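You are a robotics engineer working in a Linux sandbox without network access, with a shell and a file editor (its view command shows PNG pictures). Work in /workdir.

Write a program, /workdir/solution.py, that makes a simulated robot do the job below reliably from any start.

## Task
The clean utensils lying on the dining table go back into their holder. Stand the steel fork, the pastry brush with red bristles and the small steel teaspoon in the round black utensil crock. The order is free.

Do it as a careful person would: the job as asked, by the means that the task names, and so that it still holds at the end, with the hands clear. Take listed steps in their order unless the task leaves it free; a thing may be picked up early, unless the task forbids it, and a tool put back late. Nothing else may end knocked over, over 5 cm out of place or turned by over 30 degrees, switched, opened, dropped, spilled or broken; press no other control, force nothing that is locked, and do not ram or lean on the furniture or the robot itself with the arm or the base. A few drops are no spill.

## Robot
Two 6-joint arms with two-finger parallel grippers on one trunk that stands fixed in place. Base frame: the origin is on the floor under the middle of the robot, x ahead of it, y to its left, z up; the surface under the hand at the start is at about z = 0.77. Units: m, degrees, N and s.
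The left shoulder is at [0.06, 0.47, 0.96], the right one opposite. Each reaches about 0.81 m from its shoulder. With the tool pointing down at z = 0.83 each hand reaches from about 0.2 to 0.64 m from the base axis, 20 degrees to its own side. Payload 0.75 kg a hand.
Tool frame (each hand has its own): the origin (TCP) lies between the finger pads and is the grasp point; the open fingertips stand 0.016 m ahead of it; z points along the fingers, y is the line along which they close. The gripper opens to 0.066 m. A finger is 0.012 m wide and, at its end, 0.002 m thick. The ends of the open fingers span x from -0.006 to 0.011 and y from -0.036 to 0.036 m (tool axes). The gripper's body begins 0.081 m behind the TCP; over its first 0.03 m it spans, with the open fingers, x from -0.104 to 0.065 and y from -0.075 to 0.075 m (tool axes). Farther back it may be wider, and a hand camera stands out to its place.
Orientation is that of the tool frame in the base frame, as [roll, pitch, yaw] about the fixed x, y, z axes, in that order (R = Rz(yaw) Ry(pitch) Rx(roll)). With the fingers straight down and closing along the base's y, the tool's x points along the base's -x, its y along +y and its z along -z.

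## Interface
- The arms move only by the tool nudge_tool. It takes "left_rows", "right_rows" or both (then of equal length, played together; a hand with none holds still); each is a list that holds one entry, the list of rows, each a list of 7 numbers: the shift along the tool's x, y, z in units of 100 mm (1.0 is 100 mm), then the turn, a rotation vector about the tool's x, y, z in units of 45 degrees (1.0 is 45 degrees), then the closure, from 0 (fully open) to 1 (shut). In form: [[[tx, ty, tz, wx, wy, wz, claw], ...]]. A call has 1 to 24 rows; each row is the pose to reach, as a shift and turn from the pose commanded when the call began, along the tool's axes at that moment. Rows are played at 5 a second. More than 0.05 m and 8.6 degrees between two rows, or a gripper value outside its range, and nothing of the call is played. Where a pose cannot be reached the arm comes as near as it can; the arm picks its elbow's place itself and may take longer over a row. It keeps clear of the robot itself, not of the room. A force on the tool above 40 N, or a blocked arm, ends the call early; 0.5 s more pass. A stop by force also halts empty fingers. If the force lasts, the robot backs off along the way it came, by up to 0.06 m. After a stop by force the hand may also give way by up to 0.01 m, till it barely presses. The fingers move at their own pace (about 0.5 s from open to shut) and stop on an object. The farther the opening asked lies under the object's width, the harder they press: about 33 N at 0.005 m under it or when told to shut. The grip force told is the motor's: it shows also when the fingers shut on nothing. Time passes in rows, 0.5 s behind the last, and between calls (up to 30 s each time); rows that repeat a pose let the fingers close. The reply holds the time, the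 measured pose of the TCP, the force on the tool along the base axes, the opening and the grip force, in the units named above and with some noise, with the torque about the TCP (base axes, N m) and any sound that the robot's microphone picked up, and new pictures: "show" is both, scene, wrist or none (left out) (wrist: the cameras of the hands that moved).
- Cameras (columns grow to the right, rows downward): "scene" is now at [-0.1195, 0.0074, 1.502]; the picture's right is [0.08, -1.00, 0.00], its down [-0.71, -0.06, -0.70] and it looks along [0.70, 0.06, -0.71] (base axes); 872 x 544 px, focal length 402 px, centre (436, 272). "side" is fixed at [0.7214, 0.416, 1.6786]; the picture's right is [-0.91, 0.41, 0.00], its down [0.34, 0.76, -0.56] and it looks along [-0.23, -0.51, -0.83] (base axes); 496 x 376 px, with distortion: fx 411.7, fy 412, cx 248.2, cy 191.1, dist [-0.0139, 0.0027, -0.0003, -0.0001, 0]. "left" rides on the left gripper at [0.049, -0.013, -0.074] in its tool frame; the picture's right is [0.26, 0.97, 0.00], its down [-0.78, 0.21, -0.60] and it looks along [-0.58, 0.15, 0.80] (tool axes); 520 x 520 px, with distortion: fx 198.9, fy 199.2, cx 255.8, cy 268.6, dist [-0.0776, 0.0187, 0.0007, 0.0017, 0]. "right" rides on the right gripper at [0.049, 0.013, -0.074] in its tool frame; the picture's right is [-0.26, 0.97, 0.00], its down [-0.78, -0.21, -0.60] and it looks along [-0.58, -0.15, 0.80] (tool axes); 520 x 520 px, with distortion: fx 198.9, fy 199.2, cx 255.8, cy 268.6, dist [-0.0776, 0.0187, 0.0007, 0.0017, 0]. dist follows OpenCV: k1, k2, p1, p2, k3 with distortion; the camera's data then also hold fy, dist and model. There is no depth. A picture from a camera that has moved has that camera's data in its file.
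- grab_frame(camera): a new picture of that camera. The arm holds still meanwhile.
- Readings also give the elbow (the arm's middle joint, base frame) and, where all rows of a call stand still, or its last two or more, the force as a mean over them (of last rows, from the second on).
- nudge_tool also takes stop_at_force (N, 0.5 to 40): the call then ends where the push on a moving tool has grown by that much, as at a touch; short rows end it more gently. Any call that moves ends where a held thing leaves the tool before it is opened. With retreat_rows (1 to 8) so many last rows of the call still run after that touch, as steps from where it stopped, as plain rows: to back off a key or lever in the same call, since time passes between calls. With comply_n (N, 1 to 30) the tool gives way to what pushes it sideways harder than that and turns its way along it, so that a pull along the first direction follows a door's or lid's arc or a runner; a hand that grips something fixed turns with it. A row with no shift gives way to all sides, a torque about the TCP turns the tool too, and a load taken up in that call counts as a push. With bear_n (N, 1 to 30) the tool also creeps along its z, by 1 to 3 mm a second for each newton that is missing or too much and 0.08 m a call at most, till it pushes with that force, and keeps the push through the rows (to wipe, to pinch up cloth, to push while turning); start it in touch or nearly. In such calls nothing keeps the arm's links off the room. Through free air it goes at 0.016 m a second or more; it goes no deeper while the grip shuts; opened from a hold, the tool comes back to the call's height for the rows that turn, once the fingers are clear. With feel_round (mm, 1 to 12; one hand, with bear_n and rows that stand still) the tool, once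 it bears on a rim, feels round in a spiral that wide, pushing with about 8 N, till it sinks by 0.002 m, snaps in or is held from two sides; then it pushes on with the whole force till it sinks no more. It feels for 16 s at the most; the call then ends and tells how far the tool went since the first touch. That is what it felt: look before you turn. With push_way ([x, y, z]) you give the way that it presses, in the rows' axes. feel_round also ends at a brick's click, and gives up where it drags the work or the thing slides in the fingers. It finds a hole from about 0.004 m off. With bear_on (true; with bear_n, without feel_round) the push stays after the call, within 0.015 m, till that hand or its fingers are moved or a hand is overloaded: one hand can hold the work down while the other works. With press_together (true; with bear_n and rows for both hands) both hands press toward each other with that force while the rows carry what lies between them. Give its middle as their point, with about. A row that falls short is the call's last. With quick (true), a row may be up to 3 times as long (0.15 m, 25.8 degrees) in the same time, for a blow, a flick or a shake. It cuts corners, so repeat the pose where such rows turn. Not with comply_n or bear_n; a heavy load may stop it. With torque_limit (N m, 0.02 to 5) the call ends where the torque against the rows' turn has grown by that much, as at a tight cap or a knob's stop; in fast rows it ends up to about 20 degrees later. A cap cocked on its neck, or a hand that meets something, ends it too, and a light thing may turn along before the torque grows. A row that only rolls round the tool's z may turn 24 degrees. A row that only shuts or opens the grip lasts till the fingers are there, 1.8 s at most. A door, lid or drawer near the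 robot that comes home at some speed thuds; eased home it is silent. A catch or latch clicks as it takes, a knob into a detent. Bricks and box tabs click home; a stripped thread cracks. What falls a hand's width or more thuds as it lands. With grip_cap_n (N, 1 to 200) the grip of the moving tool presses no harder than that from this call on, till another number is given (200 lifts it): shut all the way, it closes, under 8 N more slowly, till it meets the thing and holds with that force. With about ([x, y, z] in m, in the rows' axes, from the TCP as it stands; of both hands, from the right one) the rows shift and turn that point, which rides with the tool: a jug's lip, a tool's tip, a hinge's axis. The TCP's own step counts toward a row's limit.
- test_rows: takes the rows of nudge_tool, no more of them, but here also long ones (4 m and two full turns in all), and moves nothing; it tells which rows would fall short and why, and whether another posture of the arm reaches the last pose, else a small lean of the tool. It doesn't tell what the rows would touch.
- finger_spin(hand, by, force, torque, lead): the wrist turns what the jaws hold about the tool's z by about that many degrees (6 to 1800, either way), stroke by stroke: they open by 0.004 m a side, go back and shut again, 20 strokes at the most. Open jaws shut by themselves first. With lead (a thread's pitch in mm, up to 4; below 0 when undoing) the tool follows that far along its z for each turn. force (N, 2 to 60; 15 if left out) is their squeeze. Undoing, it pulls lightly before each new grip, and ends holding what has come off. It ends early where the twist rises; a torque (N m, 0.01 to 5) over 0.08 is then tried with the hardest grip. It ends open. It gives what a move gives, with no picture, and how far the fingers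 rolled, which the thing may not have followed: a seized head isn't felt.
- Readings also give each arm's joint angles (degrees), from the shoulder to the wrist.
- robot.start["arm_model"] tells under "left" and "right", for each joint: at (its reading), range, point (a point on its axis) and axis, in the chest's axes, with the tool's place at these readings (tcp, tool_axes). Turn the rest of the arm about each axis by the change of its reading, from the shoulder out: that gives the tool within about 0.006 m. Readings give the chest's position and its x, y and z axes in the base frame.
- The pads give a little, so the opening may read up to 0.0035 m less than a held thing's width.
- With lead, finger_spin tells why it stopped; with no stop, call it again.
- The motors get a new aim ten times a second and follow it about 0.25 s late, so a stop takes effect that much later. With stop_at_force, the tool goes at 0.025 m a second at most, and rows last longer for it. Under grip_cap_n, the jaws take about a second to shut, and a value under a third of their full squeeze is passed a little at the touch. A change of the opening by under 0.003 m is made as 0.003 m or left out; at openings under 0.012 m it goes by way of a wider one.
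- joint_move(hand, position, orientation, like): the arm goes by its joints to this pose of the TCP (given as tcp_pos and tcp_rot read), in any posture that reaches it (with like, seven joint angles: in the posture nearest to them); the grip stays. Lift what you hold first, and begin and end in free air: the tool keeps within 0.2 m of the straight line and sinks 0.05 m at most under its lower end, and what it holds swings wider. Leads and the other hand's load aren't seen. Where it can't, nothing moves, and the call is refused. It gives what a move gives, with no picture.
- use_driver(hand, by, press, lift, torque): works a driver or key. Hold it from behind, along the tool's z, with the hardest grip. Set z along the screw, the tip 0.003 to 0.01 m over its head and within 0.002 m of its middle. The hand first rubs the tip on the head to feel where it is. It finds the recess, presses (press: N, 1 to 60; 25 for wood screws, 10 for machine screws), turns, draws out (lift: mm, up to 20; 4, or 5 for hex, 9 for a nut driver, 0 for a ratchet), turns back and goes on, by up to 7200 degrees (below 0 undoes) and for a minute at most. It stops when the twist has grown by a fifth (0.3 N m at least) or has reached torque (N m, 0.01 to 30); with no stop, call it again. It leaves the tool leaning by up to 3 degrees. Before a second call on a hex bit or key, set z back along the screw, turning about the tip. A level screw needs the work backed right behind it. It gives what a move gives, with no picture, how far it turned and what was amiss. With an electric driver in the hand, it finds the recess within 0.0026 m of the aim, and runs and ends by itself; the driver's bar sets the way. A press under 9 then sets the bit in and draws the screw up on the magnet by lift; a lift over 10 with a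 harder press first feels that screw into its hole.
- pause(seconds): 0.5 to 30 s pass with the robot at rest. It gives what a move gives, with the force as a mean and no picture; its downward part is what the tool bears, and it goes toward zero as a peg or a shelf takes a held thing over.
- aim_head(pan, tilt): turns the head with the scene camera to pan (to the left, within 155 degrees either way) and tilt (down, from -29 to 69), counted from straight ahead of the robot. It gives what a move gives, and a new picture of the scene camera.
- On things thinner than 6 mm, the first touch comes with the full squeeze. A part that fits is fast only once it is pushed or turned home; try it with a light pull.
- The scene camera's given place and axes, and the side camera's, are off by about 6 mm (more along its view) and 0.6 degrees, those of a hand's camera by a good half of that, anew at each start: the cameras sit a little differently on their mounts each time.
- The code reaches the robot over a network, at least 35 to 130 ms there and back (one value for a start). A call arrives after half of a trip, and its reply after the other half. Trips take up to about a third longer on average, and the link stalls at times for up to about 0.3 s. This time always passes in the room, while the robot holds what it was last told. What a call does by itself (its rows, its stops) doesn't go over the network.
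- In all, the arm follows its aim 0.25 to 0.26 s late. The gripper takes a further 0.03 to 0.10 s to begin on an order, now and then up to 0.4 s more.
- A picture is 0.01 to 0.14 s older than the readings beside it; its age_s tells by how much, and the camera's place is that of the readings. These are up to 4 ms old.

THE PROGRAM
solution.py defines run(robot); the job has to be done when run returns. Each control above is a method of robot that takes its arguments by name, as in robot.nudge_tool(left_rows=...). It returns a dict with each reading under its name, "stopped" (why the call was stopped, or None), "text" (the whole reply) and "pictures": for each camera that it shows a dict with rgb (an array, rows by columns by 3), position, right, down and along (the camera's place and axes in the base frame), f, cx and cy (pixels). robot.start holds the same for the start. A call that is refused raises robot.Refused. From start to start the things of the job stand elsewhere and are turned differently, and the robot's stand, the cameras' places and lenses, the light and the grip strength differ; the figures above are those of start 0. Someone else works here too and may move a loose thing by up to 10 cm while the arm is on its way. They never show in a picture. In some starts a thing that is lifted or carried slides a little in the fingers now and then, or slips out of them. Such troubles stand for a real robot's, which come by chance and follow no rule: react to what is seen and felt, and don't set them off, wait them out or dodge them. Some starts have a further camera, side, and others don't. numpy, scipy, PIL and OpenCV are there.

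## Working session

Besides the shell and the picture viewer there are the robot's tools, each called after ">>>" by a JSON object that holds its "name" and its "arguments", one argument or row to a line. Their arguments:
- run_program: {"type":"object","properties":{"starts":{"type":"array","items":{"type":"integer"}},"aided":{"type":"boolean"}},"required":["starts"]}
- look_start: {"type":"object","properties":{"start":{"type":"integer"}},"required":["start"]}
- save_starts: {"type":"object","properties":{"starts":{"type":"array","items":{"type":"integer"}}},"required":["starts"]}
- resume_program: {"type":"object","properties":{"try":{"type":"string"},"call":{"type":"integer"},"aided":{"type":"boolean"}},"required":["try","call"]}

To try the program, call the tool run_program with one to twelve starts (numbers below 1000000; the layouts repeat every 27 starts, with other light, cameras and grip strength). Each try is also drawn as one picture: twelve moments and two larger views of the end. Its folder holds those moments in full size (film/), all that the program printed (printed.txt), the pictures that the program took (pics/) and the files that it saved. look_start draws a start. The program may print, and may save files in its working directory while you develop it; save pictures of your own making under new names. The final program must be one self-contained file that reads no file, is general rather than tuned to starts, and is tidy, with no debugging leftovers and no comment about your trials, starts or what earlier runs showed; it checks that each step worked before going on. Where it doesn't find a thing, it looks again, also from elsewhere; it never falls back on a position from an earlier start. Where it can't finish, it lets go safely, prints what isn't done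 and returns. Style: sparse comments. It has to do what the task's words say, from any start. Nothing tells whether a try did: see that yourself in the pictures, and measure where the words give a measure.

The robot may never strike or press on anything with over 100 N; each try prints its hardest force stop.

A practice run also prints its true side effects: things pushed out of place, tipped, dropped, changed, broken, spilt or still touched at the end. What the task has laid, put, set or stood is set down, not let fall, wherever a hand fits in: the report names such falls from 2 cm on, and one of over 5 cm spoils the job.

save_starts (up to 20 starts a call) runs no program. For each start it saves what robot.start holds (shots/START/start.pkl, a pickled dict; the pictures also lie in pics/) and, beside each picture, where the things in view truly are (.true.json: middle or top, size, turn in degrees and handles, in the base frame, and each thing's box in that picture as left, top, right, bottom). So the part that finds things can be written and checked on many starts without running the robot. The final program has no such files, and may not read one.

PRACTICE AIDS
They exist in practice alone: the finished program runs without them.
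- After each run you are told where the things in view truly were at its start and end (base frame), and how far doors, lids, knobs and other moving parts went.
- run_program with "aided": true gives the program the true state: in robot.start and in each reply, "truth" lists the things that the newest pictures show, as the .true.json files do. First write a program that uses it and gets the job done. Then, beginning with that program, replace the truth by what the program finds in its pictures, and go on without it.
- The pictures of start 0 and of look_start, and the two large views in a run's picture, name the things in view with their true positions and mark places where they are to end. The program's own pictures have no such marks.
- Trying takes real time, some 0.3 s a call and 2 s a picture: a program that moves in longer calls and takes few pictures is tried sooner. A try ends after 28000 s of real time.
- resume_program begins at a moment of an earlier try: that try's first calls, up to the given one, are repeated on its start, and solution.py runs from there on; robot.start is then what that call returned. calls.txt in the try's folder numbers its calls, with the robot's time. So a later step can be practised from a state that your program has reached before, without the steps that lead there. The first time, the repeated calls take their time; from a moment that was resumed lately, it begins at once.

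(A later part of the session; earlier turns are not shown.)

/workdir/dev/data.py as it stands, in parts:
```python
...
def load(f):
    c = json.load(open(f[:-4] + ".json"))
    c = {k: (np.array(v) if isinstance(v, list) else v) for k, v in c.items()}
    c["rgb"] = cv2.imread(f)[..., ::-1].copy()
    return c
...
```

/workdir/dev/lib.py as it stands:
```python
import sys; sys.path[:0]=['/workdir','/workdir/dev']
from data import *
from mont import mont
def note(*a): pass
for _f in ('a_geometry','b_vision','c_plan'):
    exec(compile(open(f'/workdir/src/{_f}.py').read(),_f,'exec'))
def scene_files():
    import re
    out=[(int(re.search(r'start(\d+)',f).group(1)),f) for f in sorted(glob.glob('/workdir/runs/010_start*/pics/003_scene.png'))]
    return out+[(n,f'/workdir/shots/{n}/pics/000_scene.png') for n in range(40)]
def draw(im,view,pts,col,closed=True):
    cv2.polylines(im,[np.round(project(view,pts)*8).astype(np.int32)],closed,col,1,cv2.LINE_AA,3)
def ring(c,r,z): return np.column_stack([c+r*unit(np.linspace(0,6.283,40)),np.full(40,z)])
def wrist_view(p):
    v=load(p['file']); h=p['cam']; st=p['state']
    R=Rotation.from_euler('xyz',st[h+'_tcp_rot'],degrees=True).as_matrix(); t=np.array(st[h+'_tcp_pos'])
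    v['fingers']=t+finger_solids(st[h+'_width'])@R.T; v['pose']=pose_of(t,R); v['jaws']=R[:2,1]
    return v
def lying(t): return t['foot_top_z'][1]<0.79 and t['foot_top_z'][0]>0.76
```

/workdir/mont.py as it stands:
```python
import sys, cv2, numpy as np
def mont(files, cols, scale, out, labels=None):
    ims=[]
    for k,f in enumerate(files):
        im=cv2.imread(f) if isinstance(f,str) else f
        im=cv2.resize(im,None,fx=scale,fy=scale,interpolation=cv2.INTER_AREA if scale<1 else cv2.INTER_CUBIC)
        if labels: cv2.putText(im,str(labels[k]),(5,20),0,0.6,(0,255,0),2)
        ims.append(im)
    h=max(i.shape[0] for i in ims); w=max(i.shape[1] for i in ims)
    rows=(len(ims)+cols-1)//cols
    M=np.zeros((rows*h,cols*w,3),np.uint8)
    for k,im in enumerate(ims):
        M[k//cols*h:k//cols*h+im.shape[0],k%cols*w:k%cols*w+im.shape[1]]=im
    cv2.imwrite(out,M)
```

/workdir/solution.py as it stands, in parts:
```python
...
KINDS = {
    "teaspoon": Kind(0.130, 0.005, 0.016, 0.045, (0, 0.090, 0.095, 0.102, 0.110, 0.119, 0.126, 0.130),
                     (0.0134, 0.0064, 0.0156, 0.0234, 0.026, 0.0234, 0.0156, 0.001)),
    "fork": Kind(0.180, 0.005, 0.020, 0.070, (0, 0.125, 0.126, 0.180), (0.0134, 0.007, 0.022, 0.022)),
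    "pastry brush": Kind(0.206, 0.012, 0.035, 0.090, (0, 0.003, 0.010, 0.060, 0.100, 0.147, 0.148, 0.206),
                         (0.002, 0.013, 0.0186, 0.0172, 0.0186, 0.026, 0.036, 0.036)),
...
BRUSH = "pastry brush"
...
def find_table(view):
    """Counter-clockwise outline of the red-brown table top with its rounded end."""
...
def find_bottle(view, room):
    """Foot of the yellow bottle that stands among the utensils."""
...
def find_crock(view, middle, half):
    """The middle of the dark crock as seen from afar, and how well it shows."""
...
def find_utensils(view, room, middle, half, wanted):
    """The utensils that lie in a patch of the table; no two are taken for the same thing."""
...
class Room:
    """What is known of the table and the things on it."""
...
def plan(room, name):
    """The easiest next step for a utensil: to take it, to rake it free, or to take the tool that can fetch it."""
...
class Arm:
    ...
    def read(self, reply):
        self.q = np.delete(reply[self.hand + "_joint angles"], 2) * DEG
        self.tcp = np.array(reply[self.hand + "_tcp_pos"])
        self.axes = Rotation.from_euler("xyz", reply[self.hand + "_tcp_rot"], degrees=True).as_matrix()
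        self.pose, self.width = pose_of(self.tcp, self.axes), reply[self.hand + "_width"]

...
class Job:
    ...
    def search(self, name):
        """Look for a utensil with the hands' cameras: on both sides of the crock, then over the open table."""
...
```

>>> {"name": "run_program", "arguments": {
  "starts": [852,853,854,855,856,857,858,859,860,861,862,863]
}}

```text
start 852: the program ran to its end; ended at 267 s after 137 calls; force stops 0; side effects: none; picture: runs/062_start852/film.png
truly, at the start (base frame, m): teaspoon middle [0.539, 0.095, 0.772], turned 86.0 degrees; utensil crock middle [0.516, -0.356, 0.855], turned 89.0 degrees; pastry brush middle [0.609, -0.041, 0.776], turned 177.0 degrees; fork middle [0.43, -0.151, 0.772], turned -89.0 degrees
truly, at the end (base frame, m): teaspoon middle [0.493, -0.313, 0.838], turned -52.0 degrees; utensil crock middle [0.516, -0.356, 0.855], turned 89.0 degrees; pastry brush middle [0.542, -0.39, 0.873], turned 156.0 degrees; fork middle [0.524, -0.316, 0.86], turned -68.0 degrees
The teaspoon, the fork and the pastry brush are in the crock.

start 853: the program ran to its end; ended at 289 s after 134 calls; force stops 0; side effects: none; picture: runs/062_start853/film.png
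truly, at the start (base frame, m): teaspoon middle [0.486, 0.235, 0.772], turned 1.0 degrees; utensil crock middle [0.741, -0.221, 0.855], turned 22.0 degrees; pastry brush middle [0.678, 0.135, 0.776], turned 156.0 degrees; fork middle [0.453, 0.068, 0.772], turned 69.0 degrees
truly, at the end (base frame, m): teaspoon middle [0.769, -0.2, 0.835], turned -138.0 degrees; utensil crock middle [0.741, -0.221, 0.855], turned 22.0 degrees; pastry brush middle [0.695, -0.208, 0.875], turned -7.0 degrees; fork middle [0.724, -0.264, 0.861], turned 64.0 degrees
The teaspoon, the fork and the pastry brush are in the crock.

start 854: the program ran to its end; ended at 370 s after 185 calls; force stops 0; side effects: none; picture: runs/062_start854/film.png
truly, at the start (base frame, m): teaspoon middle [0.708, 0.308, 0.772], turned 71.0 degrees; utensil crock middle [0.657, -0.135, 0.855], turned 13.0 degrees; pastry brush middle [0.476, 0.15, 0.776], turned 172.0 degrees; fork middle [0.473, 0.013, 0.772], turned 67.0 degrees
truly, at the end (base frame, m): teaspoon middle [0.681, -0.094, 0.837], turned -132.0 degrees; utensil crock middle [0.657, -0.135, 0.855], turned 13.0 degrees; pastry brush middle [0.61, -0.122, 0.876], turned 5.0 degrees; fork middle [0.698, -0.127, 0.861], turned -161.0 degrees
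fork: stopped in row 8 (right hand): the held thing left the tool
fork: stopped in row 12 (right hand): the held thing left the tool
pastry brush: stopped in row 8 (right hand): the held thing left the tool
The teaspoon, the fork and the pastry brush are in the crock.

start 855: the program ran to its end; ended at 397 s after 183 calls; force stops 0; side effects: none; picture: runs/062_start855/film.png
truly, at the start (base frame, m): teaspoon middle [0.637, 0.18, 0.772], turned -58.0 degrees; utensil crock middle [0.572, -0.061, 0.855], turned -23.0 degrees; pastry brush middle [0.46, 0.149, 0.776], turned 16.0 degrees; fork middle [0.53, 0.076, 0.772], turned 180.0 degrees
truly, at the end (base frame, m): teaspoon middle [0.597, -0.094, 0.837], turned 72.0 degrees; utensil crock middle [0.572, -0.061, 0.855], turned -23.0 degrees; pastry brush middle [0.535, -0.074, 0.873], turned -13.0 degrees; fork middle [0.552, -0.028, 0.859], turned -93.0 degrees
teaspoon: stopped in row 8 (right hand): the held thing left the tool
fork: the fingers missed it
The teaspoon, the fork and the pastry brush are in the crock.

start 856: the program ran to its end; ended at 362 s after 161 calls; force stops 0; side effects: none; picture: runs/062_start856/film.png
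truly, at the start (base frame, m): teaspoon middle [0.67, 0.317, 0.772], turned -2.0 degrees; utensil crock middle [0.57, -0.283, 0.855], turned 141.0 degrees; pastry brush middle [0.569, 0.127, 0.776], turned 168.0 degrees; fork middle [0.459, -0.025, 0.772], turned 121.0 degrees
truly, at the end (base frame, m): teaspoon middle [0.552, -0.25, 0.836], turned -83.0 degrees; utensil crock middle [0.57, -0.283, 0.855], turned 141.0 degrees; pastry brush middle [0.57, -0.323, 0.872], turned 119.0 degrees; fork middle [0.6, -0.315, 0.861], turned 161.0 degrees
teaspoon: it is no longer there
teaspoon: it is not where it was seen
teaspoon: it is not where it was seen
The teaspoon, the fork and the pastry brush are in the crock.

start 857: the program ran to its end; ended at 341 s after 157 calls; force stops 0; side effects: none; picture: runs/062_start857/film.png
truly, at the start (base frame, m): teaspoon middle [0.486, 0.227, 0.772], turned 156.0 degrees; utensil crock middle [0.583, -0.156, 0.855], turned -161.0 degrees; pastry brush middle [0.6, 0.105, 0.776], turned 180.0 degrees; fork middle [0.611, 0.043, 0.772], turned -172.0 degrees
truly, at the end (base frame, m): teaspoon middle [0.595, -0.115, 0.837], turned -123.0 degrees; utensil crock middle [0.583, -0.156, 0.855], turned -161.0 degrees; pastry brush middle [0.559, -0.124, 0.873], turned -91.0 degrees; fork middle [0.617, -0.171, 0.86], turned 177.0 degrees
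The teaspoon, the fork and the pastry brush are in the crock.

start 858: the program ran to its end; ended at 378 s after 173 calls; force stops 0; side effects: none; picture: runs/062_start858/film.png
truly, at the start (base frame, m): teaspoon middle [0.624, 0.259, 0.772], turned -73.0 degrees; utensil crock middle [0.719, -0.249, 0.855], turned -88.0 degrees; pastry brush middle [0.466, 0.04, 0.776], turned 16.0 degrees; fork middle [0.549, -0.08, 0.772], turned 180.0 degrees
truly, at the end (base frame, m): teaspoon middle [0.761, -0.242, 0.837], turned -179.0 degrees; utensil crock middle [0.719, -0.249, 0.855], turned -88.0 degrees; pastry brush middle [0.693, -0.289, 0.876], turned 59.0 degrees; fork middle [0.726, -0.21, 0.861], turned -122.0 degrees
teaspoon: it is no longer there
teaspoon: the fingers missed it
The teaspoon, the fork and the pastry brush are in the crock.

start 859: the program ran to its end; ended at 311 s after 140 calls; force stops 0; side effects: none; picture: runs/062_start859/film.png
truly, at the start (base frame, m): teaspoon middle [0.518, 0.274, 0.772], turned -32.0 degrees; utensil crock middle [0.49, -0.186, 0.855], turned -170.0 degrees; pastry brush middle [0.627, 0.108, 0.776], turned -165.0 degrees; fork middle [0.432, -0.048, 0.772], turned 6.0 degrees
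truly, at the end (base frame, m): teaspoon middle [0.507, -0.223, 0.836], turned 102.0 degrees; utensil crock middle [0.49, -0.186, 0.855], turned -170.0 degrees; pastry brush middle [0.458, -0.157, 0.874], turned -81.0 degrees; fork middle [0.526, -0.164, 0.862], turned -179.0 degrees
The teaspoon, the fork and the pastry brush are in the crock.

start 860: the program ran to its end; ended at 278 s after 133 calls; force stops 0; side effects: none; picture: runs/062_start860/film.png
truly, at the start (base frame, m): teaspoon middle [0.579, 0.138, 0.772], turned 150.0 degrees; utensil crock middle [0.744, -0.285, 0.855], turned -43.0 degrees; pastry brush middle [0.491, -0.037, 0.776], turned 177.0 degrees; fork middle [0.546, -0.197, 0.772], turned 99.0 degrees
truly, at the end (base frame, m): teaspoon middle [0.781, -0.278, 0.834], turned 165.0 degrees; utensil crock middle [0.744, -0.285, 0.855], turned -43.0 degrees; pastry brush middle [0.701, -0.261, 0.876], turned -26.0 degrees; fork middle [0.725, -0.322, 0.861], turned 67.0 degrees
The teaspoon, the fork and the pastry brush are in the crock.

start 861: the program ran to its end; ended at 389 s after 188 calls; force stops 0; side effects: none; picture: runs/062_start861/film.png
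truly, at the start (base frame, m): teaspoon middle [0.533, 0.252, 0.772], turned -152.0 degrees; utensil crock middle [0.712, -0.169, 0.855], turned -20.0 degrees; pastry brush middle [0.488, 0.123, 0.776], turned -4.0 degrees; fork middle [0.649, 0.084, 0.772], turned 74.0 degrees
truly, at the end (base frame, m): teaspoon middle [0.755, -0.17, 0.837], turned 172.0 degrees; utensil crock middle [0.712, -0.169, 0.855], turned -20.0 degrees; pastry brush middle [0.698, -0.212, 0.874], turned 60.0 degrees; fork middle [0.669, -0.171, 0.861], turned -5.0 degrees
teaspoon: stopped in row 8 (right hand): the held thing left the tool
The teaspoon, the fork and the pastry brush are in the crock.

start 862: the program ran to its end; ended at 231 s after 118 calls; force stops 0; side effects: none; picture: runs/062_start862/film.png
truly, at the start (base frame, m): teaspoon middle [0.563, 0.171, 0.772], turned 76.0 degrees; utensil crock middle [0.557, -0.378, 0.855], turned -56.0 degrees; pastry brush middle [0.544, -0.068, 0.776], turned -27.0 degrees; fork middle [0.484, -0.177, 0.772], turned 10.0 degrees
truly, at the end (base frame, m): teaspoon middle [0.531, -0.35, 0.835], turned -47.0 degrees; utensil crock middle [0.557, -0.378, 0.855], turned -55.0 degrees; pastry brush middle [0.548, -0.418, 0.873], turned 115.0 degrees; fork middle [0.586, -0.354, 0.86], turned -123.0 degrees
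The teaspoon, the fork and the pastry brush are in the crock.

start 863: the program ran to its end; ended at 295 s after 146 calls; force stops 0; side effects: none; picture: runs/062_start863/film.png
truly, at the start (base frame, m): teaspoon middle [0.444, 0.283, 0.772], turned -12.0 degrees; utensil crock middle [0.549, -0.212, 0.855], turned 123.0 degrees; pastry brush middle [0.444, 0.126, 0.776], turned -179.0 degrees; fork middle [0.367, -0.051, 0.772], turned 71.0 degrees
truly, at the end (base frame, m): teaspoon middle [0.527, -0.178, 0.838], turned -63.0 degrees; utensil crock middle [0.549, -0.212, 0.855], turned 123.0 degrees; pastry brush middle [0.515, -0.245, 0.876], turned 70.0 degrees; fork middle [0.583, -0.235, 0.861], turned 144.0 degrees
fork: stopped in row 7 (right hand): the held thing left the tool
The teaspoon, the fork and the pastry brush are in the crock.
```

>>> {"name": "run_program", "arguments": {
  "starts": [864,865,866]
}}

```text
start 864: the program ran to its end; ended at 342 s after 164 calls; force stops 0; side effects: none; picture: runs/063_start864/film.png
truly, at the start (base frame, m): teaspoon middle [0.548, 0.199, 0.772], turned 177.0 degrees; utensil crock middle [0.749, -0.179, 0.855], turned 138.0 degrees; pastry brush middle [0.493, 0.031, 0.776], turned 8.0 degrees; fork middle [0.585, -0.17, 0.772], turned -93.0 degrees
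truly, at the end (base frame, m): teaspoon middle [0.725, -0.216, 0.835], turned 20.0 degrees; utensil crock middle [0.749, -0.179, 0.855], turned 138.0 degrees; pastry brush middle [0.749, -0.227, 0.875], turned 46.0 degrees; fork middle [0.704, -0.156, 0.863], turned -3.0 degrees
teaspoon: it is no longer there
fork: the fingers missed it
The teaspoon, the fork and the pastry brush are in the crock.

start 865: the program ran to its end; ended at 344 s after 165 calls; force stops 1, the hardest at 40 N; side effects: none; picture: runs/063_start865/film.png
truly, at the start (base frame, m): teaspoon middle [0.563, 0.194, 0.772], turned 0.0 degrees; utensil crock middle [0.695, -0.258, 0.855], turned 123.0 degrees; pastry brush middle [0.618, 0.058, 0.776], turned -180.0 degrees; fork middle [0.458, -0.103, 0.772], turned 177.0 degrees
truly, at the end (base frame, m): teaspoon middle [0.739, -0.253, 0.837], turned -169.0 degrees; utensil crock middle [0.695, -0.258, 0.855], turned 123.0 degrees; pastry brush middle [0.726, -0.289, 0.875], turned 159.0 degrees; fork middle [0.725, -0.227, 0.861], turned -169.0 degrees
The teaspoon, the fork and the pastry brush are in the crock.

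start 866: the program ran to its end; ended at 445 s after 203 calls; force stops 0; side effects: none; picture: runs/063_start866/film.png
truly, at the start (base frame, m): teaspoon middle [0.43, 0.147, 0.772], turned 123.0 degrees; utensil crock middle [0.772, -0.229, 0.855], turned 94.0 degrees; pastry brush middle [0.622, 0.093, 0.776], turned 38.0 degrees; fork middle [0.503, -0.083, 0.772], turned 159.0 degrees
truly, at the end (base frame, m): teaspoon middle [0.754, -0.271, 0.837], turned 54.0 degrees; utensil crock middle [0.772, -0.229, 0.855], turned 94.0 degrees; pastry brush middle [0.761, -0.273, 0.875], turned 51.0 degrees; fork middle [0.73, -0.214, 0.862], turned -11.0 degrees
teaspoon: the fingers missed it
pastry brush: it cannot be taken as planned
pastry brush: it cannot be taken as planned
pastry brush: it cannot be taken as planned
pastry brush: it cannot be taken as planned
pastry brush: it cannot be taken as planned
pastry brush: it cannot be taken as planned
The teaspoon, the fork and the pastry brush are in the crock.
```

```bash
cd /workdir && cat > tmp/retry.py <<'E'
exec(open('/workdir/dev/lib.py').read())
import re,os
for r in sorted(glob.glob('runs/0*_start*')):
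    n=int(re.search(r'start(\d+)',r).group(1))
    if n%27!=2 or not os.path.exists(r+'/pics/003_scene.png'): continue
    v=load(r+'/pics/003_scene.png'); room=Room(find_table(v)); room.crock=find_crock(v,(0.62,0),(0.28,0.56))[0]; room.bottle=find_bottle(v,room)
    fo=find_utensils(v,room,(0.55,room.middle),0.5,list(KINDS))
    if BRUSH not in fo: continue
    room.lying={BRUSH:fo[BRUSH]}; seq=[]
    for k in range(13):
        p=plan(room,BRUSH)
        if p is None: seq.append('none'); break
        if isinstance(p,Rake): seq.append('rake'); break
        seq.append('%s%s%.0f'%(p.grasp.hand[0],'>' if p.taker else '',p.cost))
        if p.taker: break
        room.failed.append(p.grasp.pose)
    print(r,np.round(fo[BRUSH].middle,3),seq, open(r+'/printed.txt').read().count('as planned'))
E
python3 tmp/retry.py; cat runs/06[123]_*/printed.txt | sed 's/.*held thing left.*/slip/; s/^[a-z ]*: //' | sort | uniq -c; grep -l "held thing" runs/06[123]_*/printed.txt | wc -l; cmp solution.py runs/063_start866/solution.py && echo same
python3 - <<'E'
import cv2,glob,numpy as np
ims=[]
for r in sorted(glob.glob('/workdir/runs/06[23]_*'))[-10:]:
    f=sorted(glob.glob(r+'/pics/*_scene.png'))[-1]
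    im=cv2.resize(cv2.imread(f)[100:400,236:716],(384,240),interpolation=cv2.INTER_AREA); cv2.putText(im,r[-3:],(5,22),0,0.8,(0,255,255),2); ims.append(im)
cv2.imwrite('/workdir/tmp/m.png',np.vstack([np.hstack(ims[:5]),np.hstack(ims[5:])]))
E
```

```text
runs/010_start2 [0.625 0.098] ['l>10'] 0
runs/015_start164 [0.619 0.096] ['l>9'] 0
runs/024_start218 [0.634 0.093] ['l>12'] 0
runs/029_start245 [0.624 0.093] ['l>10'] 0
runs/031_start299 [0.609 0.089] ['r4', 'r6', 'r7', 'r9', 'l>9'] 3
runs/032_start326 [0.607 0.09 ] ['r4', 'r6', 'r7', 'r9', 'l>9'] 3
runs/033_start353 [0.604 0.081] ['r3', 'r5', 'r6', 'r6', 'r7', 'r8', 'r9', 'r>9'] 0
runs/033_start380 [0.612 0.093] ['r5', 'r7', 'r8', 'l>9'] 0
runs/033_start407 [0.631 0.097] ['l>11'] 0
runs/033_start434 [0.619 0.081] ['r4', 'r6', 'r7', 'r9', 'r10', 'r>11'] 0
runs/034_start542 [0.616 0.103] ['l>9'] 0
runs/038_start569 [0.606 0.096] ['r5', 'r6', 'r8', 'l>8'] 3
runs/051_start704 [0.624 0.09 ] ['l>11'] 0
runs/057_start812 [0.616 0.09 ] ['r5', 'r7', 'r8', 'r10', 'l>10'] 1
runs/060_start812 [0.616 0.091] ['r5', 'r7', 'r8', 'r10', 'l>10'] 3
runs/063_start866 [0.617 0.081] ['r4', 'r6', 'r7', 'r9', 'r10', 'r>10'] 6
     27 The teaspoon, the fork and the pastry brush are in the crock.
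      6 it cannot be taken as planned
      6 it is no longer there
      2 it is not where it was seen
     14 slip
      1 the fingers do not come down beside it
      7 the fingers missed it
8
same
```

View /workdir/tmp/m.png

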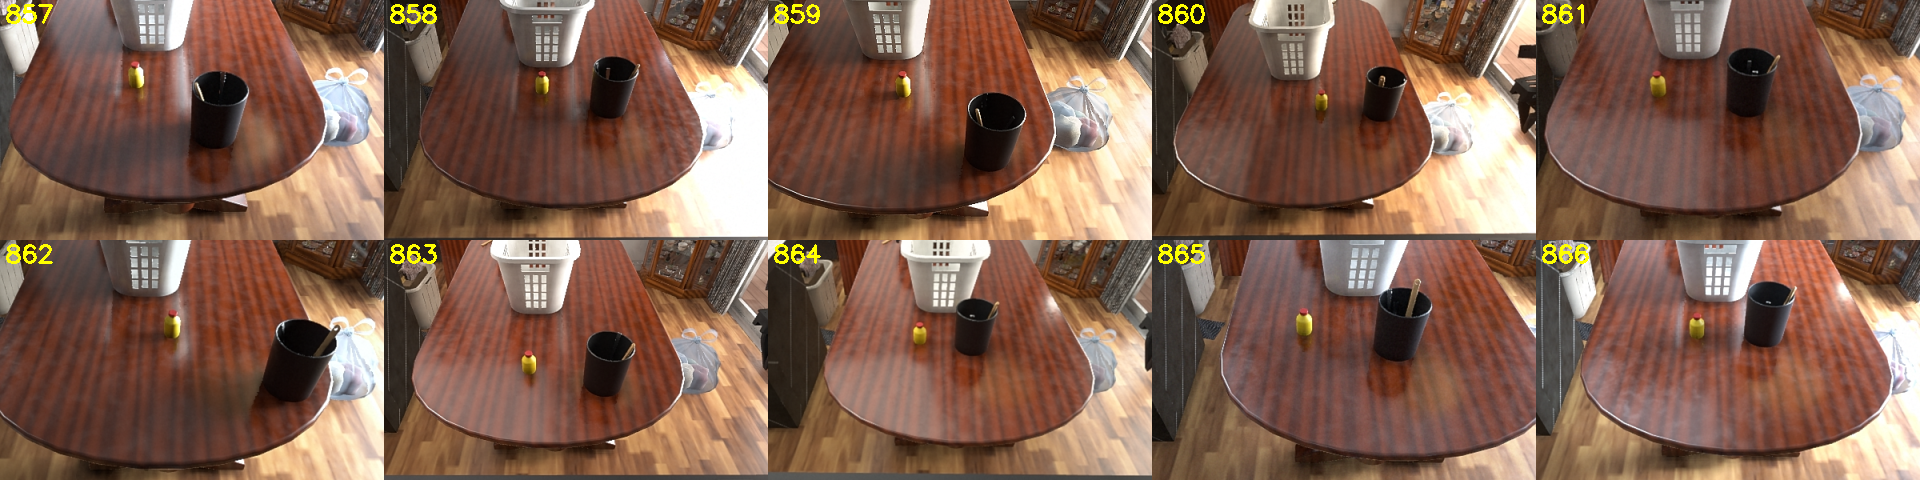

